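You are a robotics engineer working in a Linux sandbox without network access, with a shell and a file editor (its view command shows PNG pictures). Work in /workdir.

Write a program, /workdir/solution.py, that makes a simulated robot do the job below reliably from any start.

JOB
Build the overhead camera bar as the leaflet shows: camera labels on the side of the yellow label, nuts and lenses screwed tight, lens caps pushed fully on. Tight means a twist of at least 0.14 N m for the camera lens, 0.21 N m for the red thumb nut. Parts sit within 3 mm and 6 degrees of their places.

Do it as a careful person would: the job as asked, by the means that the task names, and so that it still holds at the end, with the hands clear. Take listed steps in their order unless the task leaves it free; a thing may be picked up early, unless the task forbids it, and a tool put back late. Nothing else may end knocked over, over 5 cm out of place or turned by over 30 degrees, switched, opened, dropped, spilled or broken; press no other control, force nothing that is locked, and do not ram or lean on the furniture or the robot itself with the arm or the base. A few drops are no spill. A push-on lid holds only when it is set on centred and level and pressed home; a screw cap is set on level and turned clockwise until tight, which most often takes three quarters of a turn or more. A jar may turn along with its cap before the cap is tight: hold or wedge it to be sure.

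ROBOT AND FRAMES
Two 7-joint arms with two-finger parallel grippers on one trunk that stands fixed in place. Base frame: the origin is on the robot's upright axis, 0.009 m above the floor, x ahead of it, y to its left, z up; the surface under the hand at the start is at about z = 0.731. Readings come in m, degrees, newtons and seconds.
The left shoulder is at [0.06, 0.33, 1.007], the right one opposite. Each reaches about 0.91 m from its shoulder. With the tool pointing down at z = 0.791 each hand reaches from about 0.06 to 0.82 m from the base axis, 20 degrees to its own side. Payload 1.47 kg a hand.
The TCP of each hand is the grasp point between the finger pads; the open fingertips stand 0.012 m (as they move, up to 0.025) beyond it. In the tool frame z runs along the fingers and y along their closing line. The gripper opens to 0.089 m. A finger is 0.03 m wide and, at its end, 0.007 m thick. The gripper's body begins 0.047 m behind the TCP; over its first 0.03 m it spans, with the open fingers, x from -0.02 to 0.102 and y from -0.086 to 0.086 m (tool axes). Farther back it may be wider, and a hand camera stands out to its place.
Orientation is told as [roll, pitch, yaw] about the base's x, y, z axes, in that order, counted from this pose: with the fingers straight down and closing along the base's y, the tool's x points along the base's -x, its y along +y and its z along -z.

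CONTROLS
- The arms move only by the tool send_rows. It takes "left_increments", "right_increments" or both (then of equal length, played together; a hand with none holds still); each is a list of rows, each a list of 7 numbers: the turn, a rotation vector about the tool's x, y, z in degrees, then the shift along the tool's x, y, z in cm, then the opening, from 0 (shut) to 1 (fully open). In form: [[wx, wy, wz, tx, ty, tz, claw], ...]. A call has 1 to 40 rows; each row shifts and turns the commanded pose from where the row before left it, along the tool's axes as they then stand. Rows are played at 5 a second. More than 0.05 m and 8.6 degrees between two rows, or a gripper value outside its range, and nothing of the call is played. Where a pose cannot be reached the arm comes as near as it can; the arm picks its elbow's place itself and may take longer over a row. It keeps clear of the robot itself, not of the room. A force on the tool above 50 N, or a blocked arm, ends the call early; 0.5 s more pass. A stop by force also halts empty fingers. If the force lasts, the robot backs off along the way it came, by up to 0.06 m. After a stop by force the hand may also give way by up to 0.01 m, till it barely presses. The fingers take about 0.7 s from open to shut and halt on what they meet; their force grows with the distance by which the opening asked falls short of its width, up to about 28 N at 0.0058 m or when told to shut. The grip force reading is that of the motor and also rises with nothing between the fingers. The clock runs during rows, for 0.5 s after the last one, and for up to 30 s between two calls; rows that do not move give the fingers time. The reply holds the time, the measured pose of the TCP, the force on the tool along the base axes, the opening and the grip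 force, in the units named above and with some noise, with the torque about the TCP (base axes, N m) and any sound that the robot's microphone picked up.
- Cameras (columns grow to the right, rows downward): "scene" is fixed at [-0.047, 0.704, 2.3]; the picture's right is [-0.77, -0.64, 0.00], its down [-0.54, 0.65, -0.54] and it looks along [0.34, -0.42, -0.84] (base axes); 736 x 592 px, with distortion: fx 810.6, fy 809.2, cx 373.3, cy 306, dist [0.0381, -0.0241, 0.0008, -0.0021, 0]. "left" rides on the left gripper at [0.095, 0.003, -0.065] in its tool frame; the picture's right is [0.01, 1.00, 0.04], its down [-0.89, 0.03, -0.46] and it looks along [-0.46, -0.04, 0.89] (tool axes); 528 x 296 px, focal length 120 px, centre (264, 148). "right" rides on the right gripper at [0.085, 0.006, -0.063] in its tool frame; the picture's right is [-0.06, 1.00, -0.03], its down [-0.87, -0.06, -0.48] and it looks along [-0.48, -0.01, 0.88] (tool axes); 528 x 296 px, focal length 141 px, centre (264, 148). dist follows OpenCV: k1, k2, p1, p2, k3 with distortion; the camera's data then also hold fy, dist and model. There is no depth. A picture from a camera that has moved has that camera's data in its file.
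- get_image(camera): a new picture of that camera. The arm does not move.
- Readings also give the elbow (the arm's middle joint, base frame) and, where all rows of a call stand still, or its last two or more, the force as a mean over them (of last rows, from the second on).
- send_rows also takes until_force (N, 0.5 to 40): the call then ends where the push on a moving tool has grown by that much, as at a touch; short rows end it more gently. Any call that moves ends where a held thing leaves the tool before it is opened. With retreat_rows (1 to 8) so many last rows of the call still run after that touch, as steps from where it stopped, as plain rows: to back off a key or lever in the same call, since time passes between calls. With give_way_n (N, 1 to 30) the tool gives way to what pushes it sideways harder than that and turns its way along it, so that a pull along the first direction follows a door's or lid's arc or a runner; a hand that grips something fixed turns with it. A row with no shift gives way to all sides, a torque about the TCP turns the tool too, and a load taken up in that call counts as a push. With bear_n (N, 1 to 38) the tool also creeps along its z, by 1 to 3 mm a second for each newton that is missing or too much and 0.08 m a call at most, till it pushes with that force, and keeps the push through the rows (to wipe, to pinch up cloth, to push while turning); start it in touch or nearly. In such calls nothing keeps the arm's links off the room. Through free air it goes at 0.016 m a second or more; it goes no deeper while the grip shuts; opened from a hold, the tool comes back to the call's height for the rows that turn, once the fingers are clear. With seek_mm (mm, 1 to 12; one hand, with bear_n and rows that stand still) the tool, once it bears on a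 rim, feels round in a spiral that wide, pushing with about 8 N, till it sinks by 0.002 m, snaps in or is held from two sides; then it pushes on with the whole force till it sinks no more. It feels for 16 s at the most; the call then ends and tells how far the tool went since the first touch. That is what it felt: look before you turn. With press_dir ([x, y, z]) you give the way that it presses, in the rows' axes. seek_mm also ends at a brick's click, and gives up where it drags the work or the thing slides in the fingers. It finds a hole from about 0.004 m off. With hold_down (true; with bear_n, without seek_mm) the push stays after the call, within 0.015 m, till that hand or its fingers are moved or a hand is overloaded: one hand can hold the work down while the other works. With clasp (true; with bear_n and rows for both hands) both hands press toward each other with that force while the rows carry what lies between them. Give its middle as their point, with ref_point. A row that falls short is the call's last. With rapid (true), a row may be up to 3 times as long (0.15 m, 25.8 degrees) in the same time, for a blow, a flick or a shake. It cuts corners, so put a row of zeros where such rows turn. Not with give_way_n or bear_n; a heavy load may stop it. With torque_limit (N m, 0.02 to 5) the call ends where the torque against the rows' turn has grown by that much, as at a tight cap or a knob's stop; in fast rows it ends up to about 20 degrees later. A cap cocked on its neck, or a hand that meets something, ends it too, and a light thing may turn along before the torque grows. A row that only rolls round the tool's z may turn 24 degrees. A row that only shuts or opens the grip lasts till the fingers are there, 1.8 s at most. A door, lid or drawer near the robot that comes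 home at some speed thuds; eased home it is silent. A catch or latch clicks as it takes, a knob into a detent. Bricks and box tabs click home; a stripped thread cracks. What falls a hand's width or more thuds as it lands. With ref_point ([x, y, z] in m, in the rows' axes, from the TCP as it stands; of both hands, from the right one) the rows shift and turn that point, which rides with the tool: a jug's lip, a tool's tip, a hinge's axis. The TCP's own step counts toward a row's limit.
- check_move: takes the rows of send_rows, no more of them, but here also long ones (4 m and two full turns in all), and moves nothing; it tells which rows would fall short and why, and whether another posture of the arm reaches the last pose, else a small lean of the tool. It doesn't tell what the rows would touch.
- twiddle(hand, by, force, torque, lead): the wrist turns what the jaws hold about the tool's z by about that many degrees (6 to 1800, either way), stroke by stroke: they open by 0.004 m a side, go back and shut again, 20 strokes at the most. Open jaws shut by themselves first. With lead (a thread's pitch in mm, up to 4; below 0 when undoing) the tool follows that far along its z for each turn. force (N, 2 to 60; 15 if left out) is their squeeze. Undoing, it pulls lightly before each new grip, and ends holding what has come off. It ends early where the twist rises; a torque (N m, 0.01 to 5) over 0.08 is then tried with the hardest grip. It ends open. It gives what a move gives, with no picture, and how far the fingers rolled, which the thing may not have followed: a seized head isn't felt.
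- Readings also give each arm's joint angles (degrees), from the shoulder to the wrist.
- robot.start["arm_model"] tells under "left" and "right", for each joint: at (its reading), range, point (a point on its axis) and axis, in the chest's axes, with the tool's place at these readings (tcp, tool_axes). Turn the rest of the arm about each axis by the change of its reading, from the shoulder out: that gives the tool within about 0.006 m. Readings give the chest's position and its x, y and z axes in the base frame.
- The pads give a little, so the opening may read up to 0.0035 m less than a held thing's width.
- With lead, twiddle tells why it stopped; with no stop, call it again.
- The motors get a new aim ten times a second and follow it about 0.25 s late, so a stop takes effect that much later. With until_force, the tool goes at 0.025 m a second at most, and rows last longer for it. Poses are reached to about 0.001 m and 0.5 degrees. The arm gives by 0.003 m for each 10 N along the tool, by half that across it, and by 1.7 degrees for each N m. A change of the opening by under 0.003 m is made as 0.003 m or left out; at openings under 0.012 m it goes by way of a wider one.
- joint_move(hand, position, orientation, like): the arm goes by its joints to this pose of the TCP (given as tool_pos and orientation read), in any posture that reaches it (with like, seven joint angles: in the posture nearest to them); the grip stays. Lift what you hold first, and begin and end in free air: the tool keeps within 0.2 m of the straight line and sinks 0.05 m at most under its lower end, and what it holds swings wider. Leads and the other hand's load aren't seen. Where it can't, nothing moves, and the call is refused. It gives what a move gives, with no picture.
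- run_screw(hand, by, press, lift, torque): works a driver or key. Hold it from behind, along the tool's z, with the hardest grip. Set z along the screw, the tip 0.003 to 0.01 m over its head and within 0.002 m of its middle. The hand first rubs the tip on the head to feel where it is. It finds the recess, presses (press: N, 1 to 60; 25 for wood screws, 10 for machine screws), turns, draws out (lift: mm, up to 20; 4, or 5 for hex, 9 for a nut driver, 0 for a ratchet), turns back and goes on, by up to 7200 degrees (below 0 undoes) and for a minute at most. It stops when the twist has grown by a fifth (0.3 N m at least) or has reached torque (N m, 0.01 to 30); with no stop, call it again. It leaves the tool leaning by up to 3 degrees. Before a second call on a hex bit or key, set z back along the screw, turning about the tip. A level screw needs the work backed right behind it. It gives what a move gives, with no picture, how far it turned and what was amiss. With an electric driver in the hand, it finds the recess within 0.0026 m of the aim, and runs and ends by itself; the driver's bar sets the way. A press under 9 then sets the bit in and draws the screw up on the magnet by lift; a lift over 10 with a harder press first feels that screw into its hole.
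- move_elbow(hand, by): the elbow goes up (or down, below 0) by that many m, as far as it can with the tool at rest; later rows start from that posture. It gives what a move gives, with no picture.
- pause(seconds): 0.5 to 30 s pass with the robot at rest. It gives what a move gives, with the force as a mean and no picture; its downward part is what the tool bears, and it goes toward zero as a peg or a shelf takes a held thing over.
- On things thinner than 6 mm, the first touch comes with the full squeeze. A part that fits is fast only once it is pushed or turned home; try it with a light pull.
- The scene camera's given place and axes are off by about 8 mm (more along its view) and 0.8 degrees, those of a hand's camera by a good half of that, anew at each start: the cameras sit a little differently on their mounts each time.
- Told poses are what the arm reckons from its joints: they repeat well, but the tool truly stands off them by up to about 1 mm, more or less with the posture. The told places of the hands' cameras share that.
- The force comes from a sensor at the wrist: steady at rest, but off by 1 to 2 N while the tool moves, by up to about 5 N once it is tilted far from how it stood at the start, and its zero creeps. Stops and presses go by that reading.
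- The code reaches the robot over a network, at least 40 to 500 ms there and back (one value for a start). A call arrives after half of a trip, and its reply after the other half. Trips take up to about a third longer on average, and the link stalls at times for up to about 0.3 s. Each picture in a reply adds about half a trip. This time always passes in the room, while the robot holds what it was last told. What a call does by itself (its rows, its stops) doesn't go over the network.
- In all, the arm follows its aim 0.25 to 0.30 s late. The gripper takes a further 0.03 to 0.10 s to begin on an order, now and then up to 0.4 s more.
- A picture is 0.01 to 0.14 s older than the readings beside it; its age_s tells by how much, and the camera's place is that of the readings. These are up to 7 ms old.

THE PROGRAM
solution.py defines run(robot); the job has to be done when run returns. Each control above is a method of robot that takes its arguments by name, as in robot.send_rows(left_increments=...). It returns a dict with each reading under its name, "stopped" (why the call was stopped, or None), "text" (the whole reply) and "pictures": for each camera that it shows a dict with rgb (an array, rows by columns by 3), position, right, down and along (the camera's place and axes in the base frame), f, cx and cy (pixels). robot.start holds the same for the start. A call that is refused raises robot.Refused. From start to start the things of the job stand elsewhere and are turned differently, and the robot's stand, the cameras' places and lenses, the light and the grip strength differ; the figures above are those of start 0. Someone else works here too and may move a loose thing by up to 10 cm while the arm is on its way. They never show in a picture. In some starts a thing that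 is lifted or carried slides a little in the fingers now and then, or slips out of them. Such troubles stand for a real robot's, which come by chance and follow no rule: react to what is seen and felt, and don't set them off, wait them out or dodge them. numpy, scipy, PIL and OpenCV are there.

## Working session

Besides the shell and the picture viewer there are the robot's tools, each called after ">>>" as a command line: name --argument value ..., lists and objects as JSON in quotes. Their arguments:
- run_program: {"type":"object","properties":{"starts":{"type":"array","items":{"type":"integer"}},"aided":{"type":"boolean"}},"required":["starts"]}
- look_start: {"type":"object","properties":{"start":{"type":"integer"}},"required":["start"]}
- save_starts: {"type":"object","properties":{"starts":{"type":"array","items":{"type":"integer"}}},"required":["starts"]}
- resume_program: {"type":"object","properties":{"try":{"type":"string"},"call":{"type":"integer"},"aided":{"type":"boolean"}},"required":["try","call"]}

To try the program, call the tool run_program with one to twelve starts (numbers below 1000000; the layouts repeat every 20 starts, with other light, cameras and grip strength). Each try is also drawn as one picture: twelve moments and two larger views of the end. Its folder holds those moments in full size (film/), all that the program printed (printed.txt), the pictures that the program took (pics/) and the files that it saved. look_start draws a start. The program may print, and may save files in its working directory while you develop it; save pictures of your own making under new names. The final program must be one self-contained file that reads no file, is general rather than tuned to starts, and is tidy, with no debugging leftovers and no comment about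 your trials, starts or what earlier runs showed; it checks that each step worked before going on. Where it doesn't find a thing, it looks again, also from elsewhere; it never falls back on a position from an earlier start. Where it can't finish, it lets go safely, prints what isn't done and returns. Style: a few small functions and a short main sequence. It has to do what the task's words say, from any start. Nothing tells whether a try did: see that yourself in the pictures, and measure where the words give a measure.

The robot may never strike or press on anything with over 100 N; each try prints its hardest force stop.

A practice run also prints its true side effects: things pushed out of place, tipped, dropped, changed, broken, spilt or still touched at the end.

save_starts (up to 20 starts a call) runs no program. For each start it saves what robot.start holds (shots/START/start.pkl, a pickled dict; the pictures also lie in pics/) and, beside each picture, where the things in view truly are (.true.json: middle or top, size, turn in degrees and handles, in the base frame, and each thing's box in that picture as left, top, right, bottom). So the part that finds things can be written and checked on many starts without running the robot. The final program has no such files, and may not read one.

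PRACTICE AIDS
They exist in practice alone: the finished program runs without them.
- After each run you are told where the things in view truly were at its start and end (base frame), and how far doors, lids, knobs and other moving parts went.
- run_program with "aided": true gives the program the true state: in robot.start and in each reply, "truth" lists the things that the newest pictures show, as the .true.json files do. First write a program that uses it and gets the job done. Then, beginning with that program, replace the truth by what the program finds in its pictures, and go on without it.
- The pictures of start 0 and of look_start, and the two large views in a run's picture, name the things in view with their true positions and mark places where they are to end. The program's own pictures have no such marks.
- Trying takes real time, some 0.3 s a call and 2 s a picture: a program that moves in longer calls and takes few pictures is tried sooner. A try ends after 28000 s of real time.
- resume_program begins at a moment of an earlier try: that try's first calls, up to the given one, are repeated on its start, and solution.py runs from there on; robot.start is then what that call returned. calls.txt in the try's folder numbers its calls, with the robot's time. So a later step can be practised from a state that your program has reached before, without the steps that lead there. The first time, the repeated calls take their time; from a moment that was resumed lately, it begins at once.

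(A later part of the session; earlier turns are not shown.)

>>> run_program --starts '[412,413,414,415,416,417,418,419,421,425,427,429]'

```text
start 412: the program ran to its end; ended at 2652 s after 969 calls; force stops 0; side effects: none; picture: runs/048_start412/film.png
truly, at the start (base frame, m): camera bar middle [0.545, 0.105, 0.766], turned 83.0 degrees; clamp plate middle [0.642, 0.138, 0.746], turned 83.0 degrees; blue camera middle [0.769, 0.425, 0.753], turned 59.0 degrees; ring light middle [0.72, -0.183, 0.738], turned 108.0 degrees; orange lens cap middle [0.648, -0.245, 0.738], turned -175.0 degrees; blue camera middle [0.403, 0.094, 0.753], turned -148.0 degrees; ring light middle [0.491, -0.136, 0.738], turned -41.0 degrees; orange lens cap middle [0.672, -0.113, 0.738], turned -17.0 degrees; blue camera middle [0.484, 0.434, 0.753], turned 73.0 degrees; ring light middle [0.568, -0.434, 0.738], turned -1.0 degrees; orange lens cap middle [0.41, -0.362, 0.738], turned -164.0 degrees; bar spacer middle [0.727, 0.041, 0.746], turned 107.0 degrees; bar spacer middle [0.726, 0.108, 0.746], turned 78.0 degrees; camera lens middle [0.456, 0.058, 0.747], turned 76.0 degrees; camera lens middle [0.664, 0.371, 0.747], turned 80.0 degrees; camera lens middle [0.567, 0.341, 0.747], turned -12.0 degrees
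truly, at the end (base frame, m): camera bar middle [0.543, 0.104, 0.766], turned 84.0 degrees; clamp plate middle [0.543, 0.103, 0.783], turned 84.0 degrees; blue camera middle [0.556, 0.224, 0.767], turned 84.0 degrees; ring light middle [0.543, 0.104, 0.792], turned -157.0 degrees; orange lens cap middle [0.543, 0.104, 0.82], turned -154.0 degrees; blue camera middle [0.53, -0.016, 0.767], turned 84.0 degrees; ring light middle [0.53, -0.016, 0.792], turned -86.0 degrees; orange lens cap middle [0.529, -0.016, 0.82], turned -5.0 degrees; blue camera middle [0.543, 0.104, 0.767], turned 84.0 degrees; ring light middle [0.556, 0.225, 0.792], turned -5.0 degrees; orange lens cap middle [0.556, 0.225, 0.82], turned -69.0 degrees; camera lens middle [0.53, -0.016, 0.804], turned -123.0 degrees; camera lens middle [0.556, 0.224, 0.804], turned 174.0 degrees; camera lens middle [0.543, 0.104, 0.804], turned 67.0 degrees; red thumb nut middle [0.55, 0.164, 0.793], turned -43.0 degrees; red thumb nut middle [0.537, 0.044, 0.793], turned 136.0 degrees
stopped in row 6 (left hand): the held thing left the tool; the commanded pose is now the measured one; trying again

start 413: the program ran to its end; ended at 2661 s after 930 calls; force stops 0; side effects: none; picture: runs/048_start413/film.png
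truly, at the start (base frame, m): camera bar middle [0.612, -0.053, 0.782], turned -101.0 degrees; clamp plate middle [0.742, -0.001, 0.76], turned 91.0 degrees; blue camera middle [0.553, 0.269, 0.768], turned -146.0 degrees; ring light middle [0.5, -0.132, 0.753], turned -44.0 degrees; orange lens cap middle [0.578, -0.34, 0.752], turned -15.0 degrees; blue camera middle [0.4, 0.103, 0.768], turned 39.0 degrees; ring light middle [0.896, -0.33, 0.753], turned 162.0 degrees; orange lens cap middle [0.383, -0.29, 0.752], turned -63.0 degrees; blue camera middle [0.527, 0.194, 0.768], turned 102.0 degrees; ring light middle [0.73, -0.365, 0.753], turned -47.0 degrees; orange lens cap middle [0.512, -0.223, 0.752], turned 167.0 degrees; bar spacer middle [0.687, -0.053, 0.761], turned 51.0 degrees; bar spacer middle [0.815, 0.076, 0.761], turned -17.0 degrees; camera lens middle [0.436, -0.054, 0.762], turned -131.0 degrees; camera lens middle [0.528, -0.016, 0.762], turned -63.0 degrees; camera lens middle [0.52, 0.126, 0.762], turned 157.0 degrees
truly, at the end (base frame, m): camera bar middle [0.611, -0.053, 0.782], turned -101.0 degrees; clamp plate middle [0.612, -0.053, 0.799], turned 79.0 degrees; blue camera middle [0.587, -0.175, 0.782], turned -101.0 degrees; ring light middle [0.635, 0.071, 0.808], turned 0.0 degrees; orange lens cap middle [0.611, -0.053, 0.837], turned 18.0 degrees; blue camera middle [0.611, -0.053, 0.782], turned -101.0 degrees; ring light middle [0.587, -0.175, 0.808], turned -58.0 degrees; orange lens cap middle [0.587, -0.176, 0.837], turned -42.0 degrees; blue camera middle [0.635, 0.071, 0.782], turned -101.0 degrees; ring light middle [0.611, -0.052, 0.808], turned 26.0 degrees; orange lens cap middle [0.634, 0.071, 0.837], turned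 52.0 degrees; camera lens middle [0.587, -0.175, 0.82], turned 63.0 degrees; camera lens middle [0.611, -0.053, 0.82], turned 93.0 degrees; camera lens middle [0.635, 0.071, 0.82], turned 111.0 degrees; red thumb nut middle [0.6, -0.114, 0.81], turned -143.0 degrees; red thumb nut middle [0.623, 0.009, 0.81], turned -98.0 degrees

start 414: the program ran to its end; ended at 2570 s after 885 calls; force stops 0; side effects: none; picture: runs/048_start414/film.png
truly, at the start (base frame, m): camera bar middle [0.524, -0.114, 0.775], turned -118.0 degrees; clamp plate middle [0.684, -0.079, 0.755], turned 66.0 degrees; blue camera middle [0.536, 0.121, 0.762], turned -173.0 degrees; ring light middle [0.752, -0.216, 0.747], turned -178.0 degrees; orange lens cap middle [0.619, -0.31, 0.746], turned 51.0 degrees; blue camera middle [0.641, 0.331, 0.762], turned 132.0 degrees; ring light middle [0.385, -0.481, 0.747], turned 130.0 degrees; orange lens cap middle [0.528, -0.511, 0.746], turned -83.0 degrees; blue camera middle [0.485, 0.183, 0.762], turned -103.0 degrees; ring light middle [0.745, -0.448, 0.747], turned -121.0 degrees; orange lens cap middle [0.765, -0.141, 0.746], turned 69.0 degrees; bar spacer middle [0.521, 0.402, 0.755], turned 178.0 degrees; bar spacer middle [0.667, 0.172, 0.755], turned 71.0 degrees; camera lens middle [0.79, 0.078, 0.756], turned -15.0 degrees; camera lens middle [0.486, 0.259, 0.756], turned -118.0 degrees; camera lens middle [0.787, -0.021, 0.756], turned 75.0 degrees
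truly, at the end (base frame, m): camera bar middle [0.524, -0.115, 0.775], turned -118.0 degrees; clamp plate middle [0.524, -0.115, 0.791], turned 61.0 degrees; blue camera middle [0.581, -0.008, 0.775], turned -118.0 degrees; ring light middle [0.582, -0.008, 0.801], turned -160.0 degrees; orange lens cap middle [0.523, -0.115, 0.829], turned 79.0 degrees; blue camera middle [0.466, -0.221, 0.775], turned -117.0 degrees; ring light middle [0.524, -0.115, 0.801], turned -139.0 degrees; orange lens cap middle [0.466, -0.221, 0.829], turned -49.0 degrees; blue camera middle [0.523, -0.115, 0.775], turned -118.0 degrees; ring light middle [0.466, -0.221, 0.801], turned -43.0 degrees; orange lens cap middle [0.581, -0.009, 0.829], turned -20.0 degrees; camera lens middle [0.523, -0.115, 0.812], turned -159.0 degrees; camera lens middle [0.466, -0.221, 0.812], turned 176.0 degrees; camera lens middle [0.581, -0.008, 0.812], turned -175.0 degrees; red thumb nut middle [0.553, -0.061, 0.802], turned -82.0 degrees; red thumb nut middle [0.495, -0.168, 0.802], turned -29.0 degrees

start 415: the program ran to its end; ended at 2204 s after 883 calls; force stops 0; side effects: none; picture: runs/048_start415/film.png
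truly, at the start (base frame, m): camera bar middle [0.564, -0.018, 0.772], turned -97.0 degrees; clamp plate middle [0.701, -0.048, 0.751], turned 83.0 degrees; blue camera middle [0.385, 0.259, 0.758], turned 111.0 degrees; ring light middle [0.742, -0.502, 0.743], turned -90.0 degrees; orange lens cap middle [0.501, 0.003, 0.742], turned 141.0 degrees; blue camera middle [0.717, 0.262, 0.758], turned -19.0 degrees; ring light middle [0.425, -0.273, 0.743], turned 179.0 degrees; orange lens cap middle [0.629, -0.086, 0.742], turned -51.0 degrees; blue camera middle [0.784, 0.22, 0.758], turned 138.0 degrees; ring light middle [0.625, -0.265, 0.743], turned -121.0 degrees; orange lens cap middle [0.688, -0.267, 0.742], turned 137.0 degrees; bar spacer middle [0.636, 0.08, 0.751], turned 96.0 degrees; bar spacer middle [0.523, 0.437, 0.751], turned -1.0 degrees; camera lens middle [0.754, 0.444, 0.752], turned 87.0 degrees; camera lens middle [0.59, 0.271, 0.752], turned -138.0 degrees; camera lens middle [0.609, 0.344, 0.752], turned 108.0 degrees
truly, at the end (base frame, m): camera bar middle [0.564, -0.018, 0.772], turned -97.0 degrees; clamp plate middle [0.564, -0.018, 0.789], turned 83.0 degrees; blue camera middle [0.548, -0.143, 0.772], turned -97.0 degrees; ring light middle [0.549, -0.143, 0.798], turned -140.0 degrees; orange lens cap middle [0.578, 0.106, 0.828], turned 19.0 degrees; blue camera middle [0.578, 0.107, 0.772], turned -97.0 degrees; ring light middle [0.564, -0.018, 0.798], turned -116.0 degrees; orange lens cap middle [0.563, -0.019, 0.828], turned -21.0 degrees; blue camera middle [0.563, -0.018, 0.772], turned -96.0 degrees; ring light middle [0.579, 0.107, 0.798], turned -34.0 degrees; orange lens cap middle [0.548, -0.143, 0.828],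 turned 127.0 degrees; camera lens middle [0.548, -0.143, 0.811], turned -67.0 degrees; camera lens middle [0.578, 0.107, 0.811], turned -70.0 degrees; camera lens middle [0.563, -0.018, 0.811], turned -63.0 degrees; red thumb nut middle [0.571, 0.045, 0.8], turned 95.0 degrees; red thumb nut middle [0.556, -0.081, 0.8], turned 155.0 degrees
stopped in row 6 (right hand): the held thing left the tool; the commanded pose is now the measured one; trying again

start 416: the program ran to its end; ended at 2489 s after 932 calls; force stops 0; side effects: none; picture: runs/048_start416/film.png
truly, at the start (base frame, m): camera bar middle [0.602, 0.002, 0.771], turned -104.0 degrees; clamp plate middle [0.693, -0.035, 0.752], turned -91.0 degrees; blue camera middle [0.76, 0.021, 0.758], turned -7.0 degrees; ring light middle [0.57, -0.287, 0.744], turned -26.0 degrees; orange lens cap middle [0.573, -0.373, 0.743], turned -59.0 degrees; blue camera middle [0.413, 0.178, 0.758], turned -170.0 degrees; ring light middle [0.495, -0.041, 0.744], turned 136.0 degrees; orange lens cap middle [0.72, -0.465, 0.743], turned -96.0 degrees; blue camera middle [0.575, 0.254, 0.758], turned -106.0 degrees; ring light middle [0.45, -0.268, 0.744], turned 36.0 degrees; orange lens cap middle [0.748, -0.411, 0.743], turned 3.0 degrees; bar spacer middle [0.486, 0.031, 0.751], turned 89.0 degrees; bar spacer middle [0.515, 0.384, 0.751], turned -150.0 degrees; camera lens middle [0.857, 0.287, 0.752], turned 177.0 degrees; camera lens middle [0.743, 0.203, 0.752], turned 127.0 degrees; camera lens middle [0.699, 0.29, 0.752], turned 160.0 degrees
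truly, at the end (base frame, m): camera bar middle [0.602, 0.001, 0.771], turned -104.0 degrees; clamp plate middle [0.602, 0.001, 0.786], turned -104.0 degrees; blue camera middle [0.601, 0.001, 0.771], turned -103.0 degrees; ring light middle [0.601, 0.001, 0.795], turned 49.0 degrees; orange lens cap middle [0.629, 0.114, 0.822], turned 1.0 degrees; blue camera middle [0.574, -0.112, 0.771], turned -104.0 degrees; ring light middle [0.629, 0.114, 0.795], turned 50.0 degrees; orange lens cap middle [0.573, -0.112, 0.822], turned -66.0 degrees; blue camera middle [0.629, 0.114, 0.771], turned -104.0 degrees; ring light middle [0.574, -0.112, 0.795], turned 92.0 degrees; orange lens cap middle [0.601, 0.001, 0.822], turned -1.0 degrees; camera lens middle [0.574, -0.112, 0.806], turned 63.0 degrees; camera lens middle [0.629, 0.114, 0.806], turned -174.0 degrees; camera lens middle [0.601, 0.001, 0.806], turned 161.0 degrees; red thumb nut middle [0.615, 0.058, 0.796], turned -20.0 degrees; red thumb nut middle [0.588, -0.055, 0.796], turned -41.0 degrees
stopped in row 5 (right hand): the held thing left the tool; the commanded pose is now the measured one; trying again

start 417: the program ran to its end; ended at 2841 s after 951 calls; force stops 0; side effects: none; picture: runs/048_start417/film.png
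truly, at the start (base frame, m): camera bar middle [0.456, 0.132, 0.783], turned 136.0 degrees; clamp plate middle [0.669, -0.016, 0.76], turned 98.0 degrees; blue camera middle [0.442, 0.336, 0.769], turned 172.0 degrees; ring light middle [0.623, -0.342, 0.753], turned -72.0 degrees; orange lens cap middle [0.413, -0.071, 0.752], turned 174.0 degrees; blue camera middle [0.758, -0.005, 0.769], turned 68.0 degrees; ring light middle [0.705, -0.344, 0.753], turned 107.0 degrees; orange lens cap middle [0.492, -0.391, 0.752], turned -156.0 degrees; blue camera middle [0.568, 0.365, 0.769], turned -101.0 degrees; ring light middle [0.577, -0.173, 0.753], turned 23.0 degrees; orange lens cap middle [0.515, -0.105, 0.752], turned 1.0 degrees; bar spacer middle [0.539, 0.446, 0.762], turned -153.0 degrees; bar spacer middle [0.742, 0.247, 0.762], turned -113.0 degrees; camera lens middle [0.839, 0.244, 0.763], turned -151.0 degrees; camera lens middle [0.738, 0.168, 0.763], turned -32.0 degrees; camera lens middle [0.667, 0.194, 0.763], turned 112.0 degrees
truly, at the end (base frame, m): camera bar middle [0.456, 0.131, 0.783], turned 136.0 degrees; clamp plate middle [0.456, 0.131, 0.801], turned 136.0 degrees; blue camera middle [0.456, 0.131, 0.784], turned 136.0 degrees; ring light middle [0.456, 0.131, 0.811], turned -112.0 degrees; orange lens cap middle [0.455, 0.131, 0.842], turned -170.0 degrees; blue camera middle [0.551, 0.04, 0.784], turned 136.0 degrees; ring light middle [0.361, 0.223, 0.811], turned 123.0 degrees; orange lens cap middle [0.36, 0.223, 0.842], turned -14.0 degrees; blue camera middle [0.36, 0.223, 0.784], turned 136.0 degrees; ring light middle [0.551, 0.04, 0.811], turned -32.0 degrees; orange lens cap middle [0.55, 0.039, 0.842], turned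 23.0 degrees; bar spacer middle [0.409, 0.177, 0.783], turned 171.0 degrees; bar spacer middle [0.504, 0.085, 0.783], turned -135.0 degrees; camera lens middle [0.36, 0.223, 0.824], turned 167.0 degrees; camera lens middle [0.456, 0.131, 0.824], turned 60.0 degrees; camera lens middle [0.551, 0.04, 0.824], turned 158.0 degrees

start 418: the program ran to its end; ended at 2675 s after 980 calls; force stops 0; side effects: none; picture: runs/048_start418/film.png
truly, at the start (base frame, m): camera bar middle [0.484, -0.017, 0.779], turned -146.0 degrees; clamp plate middle [0.692, -0.091, 0.756], turned 81.0 degrees; blue camera middle [0.8, 0.224, 0.764], turned 110.0 degrees; ring light middle [0.693, -0.46, 0.748], turned -33.0 degrees; orange lens cap middle [0.585, -0.296, 0.747], turned -130.0 degrees; blue camera middle [0.596, 0.228, 0.764], turned 119.0 degrees; ring light middle [0.82, -0.472, 0.748], turned -50.0 degrees; orange lens cap middle [0.614, -0.177, 0.747], turned -85.0 degrees; blue camera middle [0.707, 0.116, 0.764], turned 1.0 degrees; ring light middle [0.484, -0.413, 0.748], turned -121.0 degrees; orange lens cap middle [0.459, -0.525, 0.747], turned 111.0 degrees; bar spacer middle [0.474, -0.15, 0.757], turned -168.0 degrees; bar spacer middle [0.666, 0.26, 0.757], turned 4.0 degrees; camera lens middle [0.445, 0.181, 0.758], turned 27.0 degrees; camera lens middle [0.783, -0.013, 0.758], turned -174.0 degrees; camera lens middle [0.454, 0.103, 0.758], turned 115.0 degrees
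truly, at the end (base frame, m): camera bar middle [0.484, -0.017, 0.779], turned -146.0 degrees; clamp plate middle [0.484, -0.017, 0.797], turned 34.0 degrees; blue camera middle [0.372, -0.093, 0.779], turned -146.0 degrees; ring light middle [0.484, -0.017, 0.808], turned 21.0 degrees; orange lens cap middle [0.483, -0.018, 0.839], turned -98.0 degrees; blue camera middle [0.484, -0.017, 0.779], turned -146.0 degrees; ring light middle [0.372, -0.093, 0.808], turned -140.0 degrees; orange lens cap middle [0.595, 0.059, 0.839], turned -69.0 degrees; blue camera middle [0.595, 0.059, 0.779], turned -146.0 degrees; ring light middle [0.595, 0.059, 0.808], turned -67.0 degrees; orange lens cap middle [0.372, -0.092, 0.839], turned 179.0 degrees; bar spacer middle [0.54, 0.021, 0.778], turned -145.0 degrees; bar spacer middle [0.428, -0.055, 0.778], turned -40.0 degrees; camera lens middle [0.484, -0.017, 0.821], turned -117.0 degrees; camera lens middle [0.372, -0.093, 0.821], turned -89.0 degrees; camera lens middle [0.595, 0.059, 0.821], turned 162.0 degrees
the lens has moved; trying again
stopped in row 7 (right hand): the held thing left the tool; the commanded pose is now the measured one; trying again

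start 419: the program ran to its end; ended at 2753 s after 995 calls; force stops 0; side effects: none; picture: runs/048_start419/film.png
truly, at the start (base frame, m): camera bar middle [0.672, -0.144, 0.77], turned 109.0 degrees; clamp plate middle [0.733, -0.017, 0.75], turned -71.0 degrees; blue camera middle [0.585, 0.201, 0.757], turned 107.0 degrees; ring light middle [0.676, -0.546, 0.742], turned 127.0 degrees; orange lens cap middle [0.614, -0.473, 0.741], turned -119.0 degrees; blue camera middle [0.554, -0.072, 0.757], turned -41.0 degrees; ring light middle [0.819, -0.265, 0.742], turned -147.0 degrees; orange lens cap middle [0.509, -0.277, 0.741], turned 161.0 degrees; blue camera middle [0.688, 0.408, 0.757], turned 112.0 degrees; ring light middle [0.647, -0.378, 0.742], turned -180.0 degrees; orange lens cap middle [0.823, -0.575, 0.741], turned 113.0 degrees; bar spacer middle [0.903, 0.233, 0.75], turned -154.0 degrees; bar spacer middle [0.724, 0.202, 0.75], turned 174.0 degrees; camera lens middle [0.487, 0.068, 0.751], turned 158.0 degrees; camera lens middle [0.425, -0.039, 0.751], turned -57.0 degrees; camera lens middle [0.456, 0.265, 0.751], turned -99.0 degrees
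truly, at the end (base frame, m): camera bar middle [0.671, -0.145, 0.77], turned 109.0 degrees; clamp plate middle [0.671, -0.146, 0.787], turned -71.0 degrees; blue camera middle [0.671, -0.145, 0.771], turned 109.0 degrees; ring light middle [0.63, -0.026, 0.797], turned -113.0 degrees; orange lens cap middle [0.67, -0.145, 0.826], turned -91.0 degrees; blue camera middle [0.711, -0.264, 0.771], turned 110.0 degrees; ring light middle [0.711, -0.264, 0.797], turned -153.0 degrees; orange lens cap middle [0.711, -0.264, 0.826], turned 164.0 degrees; blue camera middle [0.63, -0.026, 0.771], turned 110.0 degrees; ring light middle [0.671, -0.145, 0.797], turned 112.0 degrees; orange lens cap middle [0.63, -0.027, 0.826], turned 56.0 degrees; bar spacer middle [0.651, -0.086, 0.77], turned -82.0 degrees; bar spacer middle [0.691, -0.205, 0.77], turned 129.0 degrees; camera lens middle [0.671, -0.145, 0.809], turned 29.0 degrees; camera lens middle [0.711, -0.264, 0.809], turned -16.0 degrees; camera lens middle [0.63, -0.026, 0.809], turned -155.0 degrees
the leaflet is not to be seen; trying again
stopped in row 9 (left hand): the held thing left the tool; the commanded pose is now the measured one; trying again

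start 421: the program ran to its end; ended at 2543 s after 919 calls; force stops 0; side effects: none; picture: runs/048_start421/film.png
truly, at the start (base frame, m): camera bar middle [0.463, 0.062, 0.779], turned 90.0 degrees; clamp plate middle [0.729, 0.068, 0.758], turned 94.0 degrees; blue camera middle [0.44, 0.324, 0.766], turned 168.0 degrees; ring light middle [0.648, 0.073, 0.751], turned 110.0 degrees; orange lens cap middle [0.758, -0.18, 0.75], turned 61.0 degrees; blue camera middle [0.507, 0.277, 0.766], turned -117.0 degrees; ring light middle [0.775, 0.131, 0.751], turned 94.0 degrees; orange lens cap middle [0.549, -0.268, 0.75], turned -147.0 degrees; blue camera middle [0.606, 0.134, 0.766], turned 108.0 degrees; ring light middle [0.602, -0.458, 0.751], turned -33.0 degrees; orange lens cap middle [0.654, -0.03, 0.75], turned -118.0 degrees; bar spacer middle [0.654, 0.296, 0.759], turned -53.0 degrees; bar spacer middle [0.583, 0.187, 0.759], turned -65.0 degrees; camera lens middle [0.588, 0.342, 0.76], turned 108.0 degrees; camera lens middle [0.67, 0.407, 0.76], turned -50.0 degrees; camera lens middle [0.547, 0.4, 0.76], turned -14.0 degrees
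truly, at the end (base frame, m): camera bar middle [0.462, 0.063, 0.779], turned 90.0 degrees; clamp plate middle [0.462, 0.062, 0.795], turned 90.0 degrees; blue camera middle [0.462, 0.183, 0.779], turned 91.0 degrees; ring light middle [0.462, -0.057, 0.804], turned 38.0 degrees; orange lens cap middle [0.461, 0.183, 0.832], turned -142.0 degrees; blue camera middle [0.462, 0.063, 0.779], turned 90.0 degrees; ring light middle [0.462, 0.063, 0.804], turned -22.0 degrees; orange lens cap middle [0.462, 0.063, 0.832], turned -106.0 degrees; blue camera middle [0.463, -0.057, 0.779], turned 90.0 degrees; ring light middle [0.462, 0.183, 0.804], turned 78.0 degrees; orange lens cap middle [0.462, -0.057, 0.832], turned -138.0 degrees; camera lens middle [0.463, -0.057, 0.816], turned -57.0 degrees; camera lens middle [0.462, 0.183, 0.816], turned -42.0 degrees; camera lens middle [0.462, 0.063, 0.816], turned -72.0 degrees; red thumb nut middle [0.463, 0.003, 0.806], turned 46.0 degrees; red thumb nut middle [0.462, 0.123, 0.806], turned -154.0 degrees
the camera has moved; trying again
the bar has moved; trying again

start 425: the program ran to its end; ended at 2055 s after 1126 calls; force stops 0; side effects: none; picture: runs/048_start425/film.png
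truly, at the start (base frame, m): camera bar middle [0.487, 0.059, 0.769], turned 127.0 degrees; clamp plate middle [0.669, 0.054, 0.75], turned 83.0 degrees; blue camera middle [0.89, 0.223, 0.756], turned -154.0 degrees; ring light middle [0.76, -0.163, 0.742], turned -1.0 degrees; orange lens cap middle [0.668, -0.503, 0.741], turned -171.0 degrees; blue camera middle [0.704, 0.294, 0.756], turned 60.0 degrees; ring light middle [0.712, -0.353, 0.742], turned -65.0 degrees; orange lens cap middle [0.648, -0.175, 0.741], turned -165.0 degrees; blue camera middle [0.445, 0.272, 0.756], turned -27.0 degrees; ring light middle [0.587, -0.423, 0.742], turned -68.0 degrees; orange lens cap middle [0.508, -0.163, 0.741], turned 68.0 degrees; bar spacer middle [0.619, 0.326, 0.749], turned 170.0 degrees; bar spacer middle [0.61, 0.376, 0.749], turned 119.0 degrees; camera lens middle [0.64, 0.481, 0.75], turned -17.0 degrees; camera lens middle [0.754, 0.042, 0.75], turned 150.0 degrees; camera lens middle [0.722, 0.392, 0.75], turned -67.0 degrees
truly, at the end (base frame, m): camera bar middle [0.487, 0.059, 0.769], turned 127.0 degrees; clamp plate middle [0.669, 0.054, 0.75], turned 83.0 degrees; blue camera middle [0.961, 0.234, 0.756], turned -157.0 degrees; ring light middle [0.76, -0.163, 0.742], turned -1.0 degrees; orange lens cap middle [0.668, -0.503, 0.741], turned -171.0 degrees; blue camera middle [0.487, 0.059, 0.769], turned 127.0 degrees; ring light middle [0.712, -0.353, 0.742], turned -65.0 degrees; orange lens cap middle [0.648, -0.175, 0.741], turned -165.0 degrees; blue camera middle [0.557, -0.035, 0.769], turned 127.0 degrees; ring light middle [0.587, -0.423, 0.742], turned -68.0 degrees; orange lens cap middle [0.508, -0.163, 0.741], turned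 68.0 degrees; bar spacer middle [0.619, 0.326, 0.749], turned 170.0 degrees; bar spacer middle [0.61, 0.376, 0.749], turned 119.0 degrees; camera lens middle [0.64, 0.481, 0.75], turned -17.0 degrees; camera lens middle [0.754, 0.042, 0.75], turned 150.0 degrees; camera lens middle [0.722, 0.392, 0.75], turned -67.0 degrees
the camera has moved; trying again
no camera can be brought to its place; trying again
no camera can be brought to its place; trying again
no camera can be brought to its place; trying again
no camera can be brought to its place; trying again
no camera can be brought to its place; trying again
no camera can be brought to its place; trying again
no camera can be brought to its place; trying again
stopped: no camera can be brought to its place
not done: camera, spacer, spacer, plate, nut, nut, lens, lens, lens, ring light, ring light, ring light, cap, cap, cap

start 427: the program ran to its end; ended at 2630 s after 954 calls; force stops 0; side effects: none; picture: runs/048_start427/film.png
truly, at the start (base frame, m): camera bar middle [0.624, -0.288, 0.768], turned -102.0 degrees; clamp plate middle [0.704, -0.271, 0.749], turned 78.0 degrees; blue camera middle [0.745, -0.031, 0.755], turned 176.0 degrees; ring light middle [0.447, -0.422, 0.741], turned 75.0 degrees; orange lens cap middle [0.553, -0.482, 0.74], turned 17.0 degrees; blue camera middle [0.704, 0.146, 0.755], turned 88.0 degrees; ring light middle [0.479, -0.694, 0.741], turned 146.0 degrees; orange lens cap middle [0.587, -0.732, 0.74], turned -99.0 degrees; blue camera middle [0.757, 0.078, 0.755], turned -101.0 degrees; ring light middle [0.786, -0.306, 0.741], turned -163.0 degrees; orange lens cap middle [0.75, -0.426, 0.74], turned 73.0 degrees; bar spacer middle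 [0.822, -0.18, 0.748], turned -175.0 degrees; bar spacer middle [0.628, 0.185, 0.748], turned 166.0 degrees; camera lens middle [0.642, -0.008, 0.749], turned 78.0 degrees; camera lens middle [0.513, 0.117, 0.749], turned -177.0 degrees; camera lens middle [0.513, -0.078, 0.749], turned 158.0 degrees
truly, at the end (base frame, m): camera bar middle [0.623, -0.289, 0.768], turned -102.0 degrees; clamp plate middle [0.624, -0.289, 0.783], turned 78.0 degrees; blue camera middle [0.647, -0.174, 0.768], turned -102.0 degrees; ring light middle [0.623, -0.289, 0.792], turned 162.0 degrees; orange lens cap middle [0.623, -0.289, 0.82], turned 109.0 degrees; blue camera middle [0.599, -0.404, 0.768], turned -101.0 degrees; ring light middle [0.599, -0.404, 0.792], turned 95.0 degrees; orange lens cap middle [0.599, -0.404, 0.82], turned -79.0 degrees; blue camera middle [0.623, -0.289, 0.768], turned -102.0 degrees; ring light middle [0.648, -0.174, 0.792], turned -6.0 degrees; orange lens cap middle [0.647, -0.175, 0.82], turned 48.0 degrees; camera lens middle [0.623, -0.289, 0.804], turned -93.0 degrees; camera lens middle [0.599, -0.404, 0.804], turned 31.0 degrees; camera lens middle [0.647, -0.174, 0.804], turned -113.0 degrees; red thumb nut middle [0.611, -0.346, 0.794], turned 153.0 degrees; red thumb nut middle [0.635, -0.232, 0.794], turned 30.0 degrees

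start 429: the program ran to its end; ended at 2577 s after 978 calls; force stops 0; side effects: none; picture: runs/048_start429/film.png
truly, at the start (base frame, m): camera bar middle [0.633, -0.123, 0.778], turned -86.0 degrees; clamp plate middle [0.786, -0.112, 0.758], turned 80.0 degrees; blue camera middle [0.495, -0.062, 0.765], turned 35.0 degrees; ring light middle [0.513, -0.293, 0.751], turned 17.0 degrees; orange lens cap middle [0.491, -0.152, 0.75], turned -70.0 degrees; blue camera middle [0.607, 0.161, 0.765], turned -41.0 degrees; ring light middle [0.569, -0.342, 0.751], turned -173.0 degrees; orange lens cap middle [0.493, -0.353, 0.75], turned -76.0 degrees; blue camera middle [0.808, 0.257, 0.765], turned 29.0 degrees; ring light middle [0.563, -0.633, 0.751], turned 3.0 degrees; orange lens cap middle [0.753, -0.47, 0.75], turned 27.0 degrees; bar spacer middle [0.536, 0.091, 0.758], turned -115.0 degrees; bar spacer middle [0.721, 0.031, 0.758], turned 133.0 degrees; camera lens middle [0.673, 0.359, 0.759], turned -68.0 degrees; camera lens middle [0.539, 0.176, 0.759], turned 135.0 degrees; camera lens middle [0.691, 0.145, 0.759], turned 41.0 degrees
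truly, at the end (base frame, m): camera bar middle [0.633, -0.123, 0.778], turned -86.0 degrees; clamp plate middle [0.633, -0.123, 0.794], turned 93.0 degrees; blue camera middle [0.625, -0.004, 0.779], turned -86.0 degrees; ring light middle [0.626, -0.004, 0.804], turned -174.0 degrees; orange lens cap middle [0.625, -0.004, 0.832], turned -51.0 degrees; blue camera middle [0.633, -0.123, 0.779], turned -86.0 degrees; ring light middle [0.633, -0.123, 0.804], turned -83.0 degrees; orange lens cap middle [0.632, -0.123, 0.832], turned -49.0 degrees; blue camera middle [0.64, -0.243, 0.779], turned -86.0 degrees; ring light middle [0.641, -0.242, 0.804], turned 126.0 degrees; orange lens cap middle [0.64, -0.243, 0.832], turned 171.0 degrees; bar spacer middle [0.637, -0.183, 0.778], turned -140.0 degrees; camera lens middle [0.64, -0.243, 0.815], turned -168.0 degrees; camera lens middle [0.633, -0.123, 0.815], turned -154.0 degrees; camera lens middle [0.625, -0.004, 0.815], turned -130.0 degrees; red thumb nut middle [0.637, -0.183, 0.805], turned -93.0 degrees
the spacer has moved; trying again
```

```bash
cd /workdir && ls runs | tail -15 && ls runs/048_start412 runs/048_start412/film && wc -l solution.py
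```

```text
046_start409
046_start410
046_start411
048_start412
048_start413
048_start414
048_start415
048_start416
048_start417
048_start418
048_start419
048_start421
048_start425
048_start427
048_start429
runs/048_start412:
calls.txt
film
film.png
pics
printed.txt
solution.py

runs/048_start412/film:
00_0s.png
01_49s.png
02_96s.png
03_161s.png
04_304s.png
05_481s.png
06_789s.png
07_1090s.png
08_1416s.png
09_1815s.png
10_2248s.png
11_2652s.png
1575 solution.py
```

```bash
cd /workdir && python3 -c "
from PIL import Image
import glob
for r in sorted(glob.glob('runs/048_*')):
    f=sorted(glob.glob(r+'/film/*.png'))[-1]
    print(r,f,Image.open(f).size, Image.open(r+'/film.png').size, len(glob.glob(r+'/pics/*.png')))
"; tail -5 runs/048_start412/printed.txt; ls runs/048_start412/pics | tail; cat dev/crop.py
```

```text
runs/048_start412 runs/048_start412/film/11_2652s.png (640, 400) (1280, 1000) 280
runs/048_start413 runs/048_start413/film/11_2661s.png (640, 400) (1280, 1000) 259
runs/048_start414 runs/048_start414/film/11_2570s.png (640, 400) (1280, 1000) 245
runs/048_start415 runs/048_start415/film/11_2204s.png (640, 400) (1280, 1000) 262
runs/048_start416 runs/048_start416/film/11_2489s.png (640, 400) (1280, 1000) 273
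runs/048_start417 runs/048_start417/film/11_2841s.png (640, 400) (1280, 1000) 263
runs/048_start418 runs/048_start418/film/11_2675s.png (640, 400) (1280, 1000) 279
runs/048_start419 runs/048_start419/film/11_2753s.png (640, 400) (1280, 1000) 312
runs/048_start421 runs/048_start421/film/11_2543s.png (640, 400) (1280, 1000) 268
runs/048_start425 runs/048_start425/film/11_2055s.png (640, 400) (1280, 1000) 504
runs/048_start427 runs/048_start427/film/11_2630s.png (640, 400) (1280, 1000) 271
runs/048_start429 runs/048_start429/film/11_2577s.png (640, 400) (1280, 1000) 267
stopped in row 6 (left hand): the held thing left the tool; the commanded pose is now the measured one; trying again
977_right.json
977_right.png
980_right.json
980_right.png
992_right.json
992_right.png
994_right.json
994_right.png
996_right.json
996_right.png
# crop.py RUN x,y,z halfsize_m n... : crops of final-build pictures round a point
import sys,glob,json,numpy as np,cv2
d=glob.glob('/workdir/runs/'+sys.argv[1])[0]; p=np.array(sys.argv[2].split(','),float); h=float(sys.argv[3]); ims=[]; S=320
for n in sys.argv[4:]:
    f=glob.glob(d+'/pics/%03d_*.json'%int(n))[0]; j=json.load(open(f)); im=cv2.imread(f[:-4]+'png')
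    l=np.array([j['right'],j['down'],j['along']])@(p-j['position']); c=l[:2]/l[2]*j['f']+[j['cx'],j['cy']]; k=S/2/(h/l[2]*j['f'])
    o=cv2.warpAffine(im,np.array([[k,0,S/2-k*c[0]],[0,k,S/2-k*c[1]]]),(S,S),flags=cv2.INTER_CUBIC); o=(255*(o/255.)**.6).astype(np.uint8)
    cv2.putText(o,n,(4,16),0,.5,(0,0,255),1); ims.append(o)
while len(ims)%4: ims.append(ims[0]*0)
cv2.imwrite('/workdir/tmp/m.png',np.vstack([np.hstack(ims[i:i+4]) for i in range(0,len(ims),4)]))
```

View /workdir/runs/048_start412/film.png

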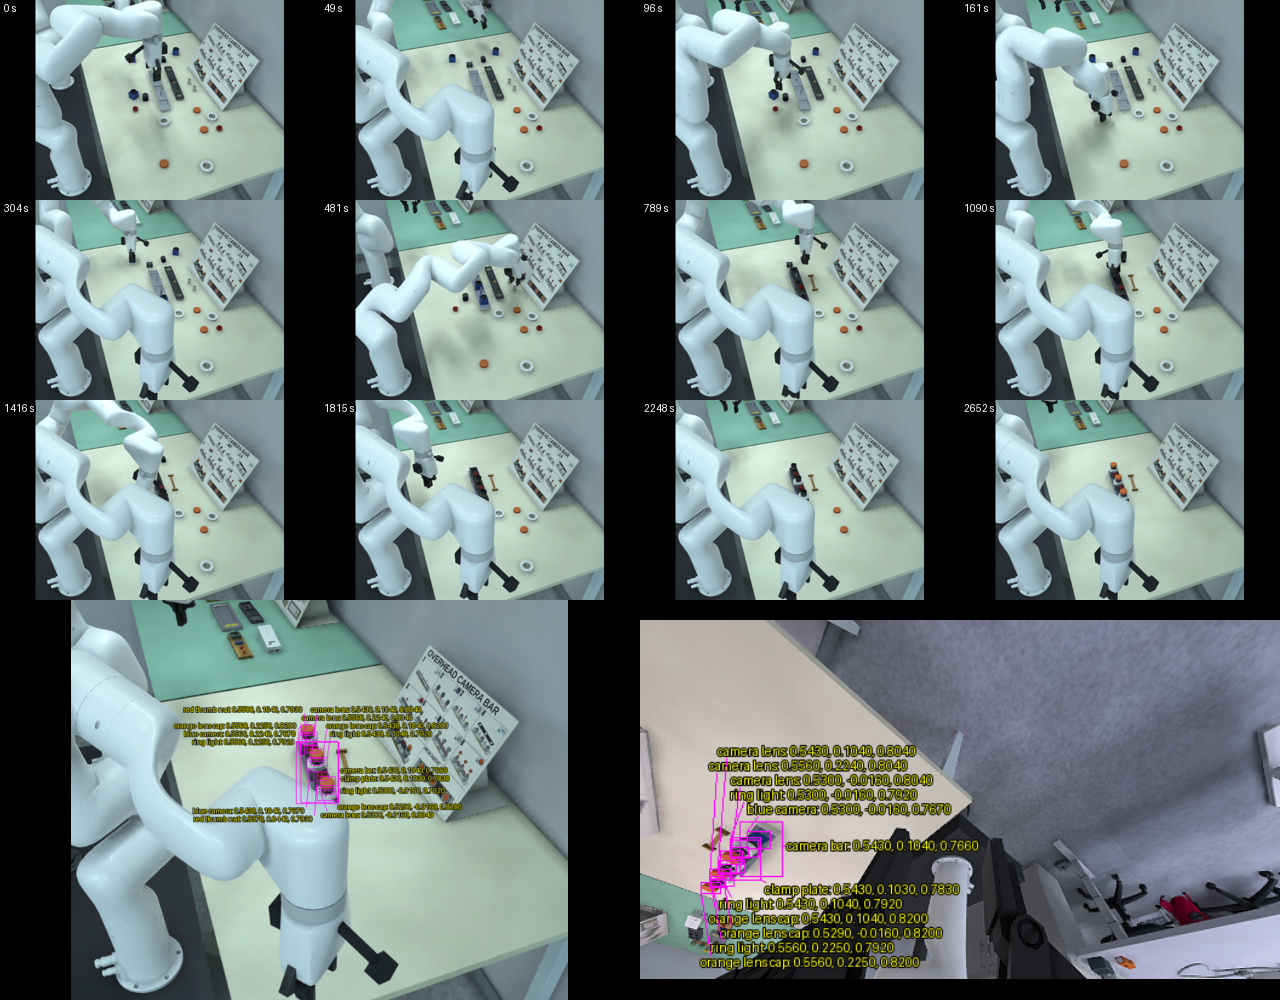

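```bash
cd /workdir && cat > dev/t40.py <<'E'
# last hand pictures of each try of a run, cropped round the orange caps
import sys,glob,json,os,numpy as np,cv2
run=sys.argv[1]; back=int(sys.argv[2]) if len(sys.argv)>2 else 1
ims=[]
for d in sorted(glob.glob('/workdir/runs/%s_*'%run)):
    fs=[f for f in glob.glob(d+'/pics/*.png') if 'scene' not in f]
    fs.sort(key=lambda f:int(os.path.basename(f).split('_')[0]))
    f=fs[-back]; im=cv2.imread(f)
    o=(255*(im/255.)**.7).astype(np.uint8)
    cv2.putText(o,d[-3:]+' '+os.path.basename(f),(4,16),0,.5,(0,0,255),1); ims.append(o)
while len(ims)%3: ims.append(ims[0]*0)
cv2.imwrite('/workdir/tmp/m.png',np.vstack([np.hstack(ims[i:i+3]) for i in range(0,len(ims),3)]))
E
python3 dev/t40.py 048 1
```

```text
(no output)
```

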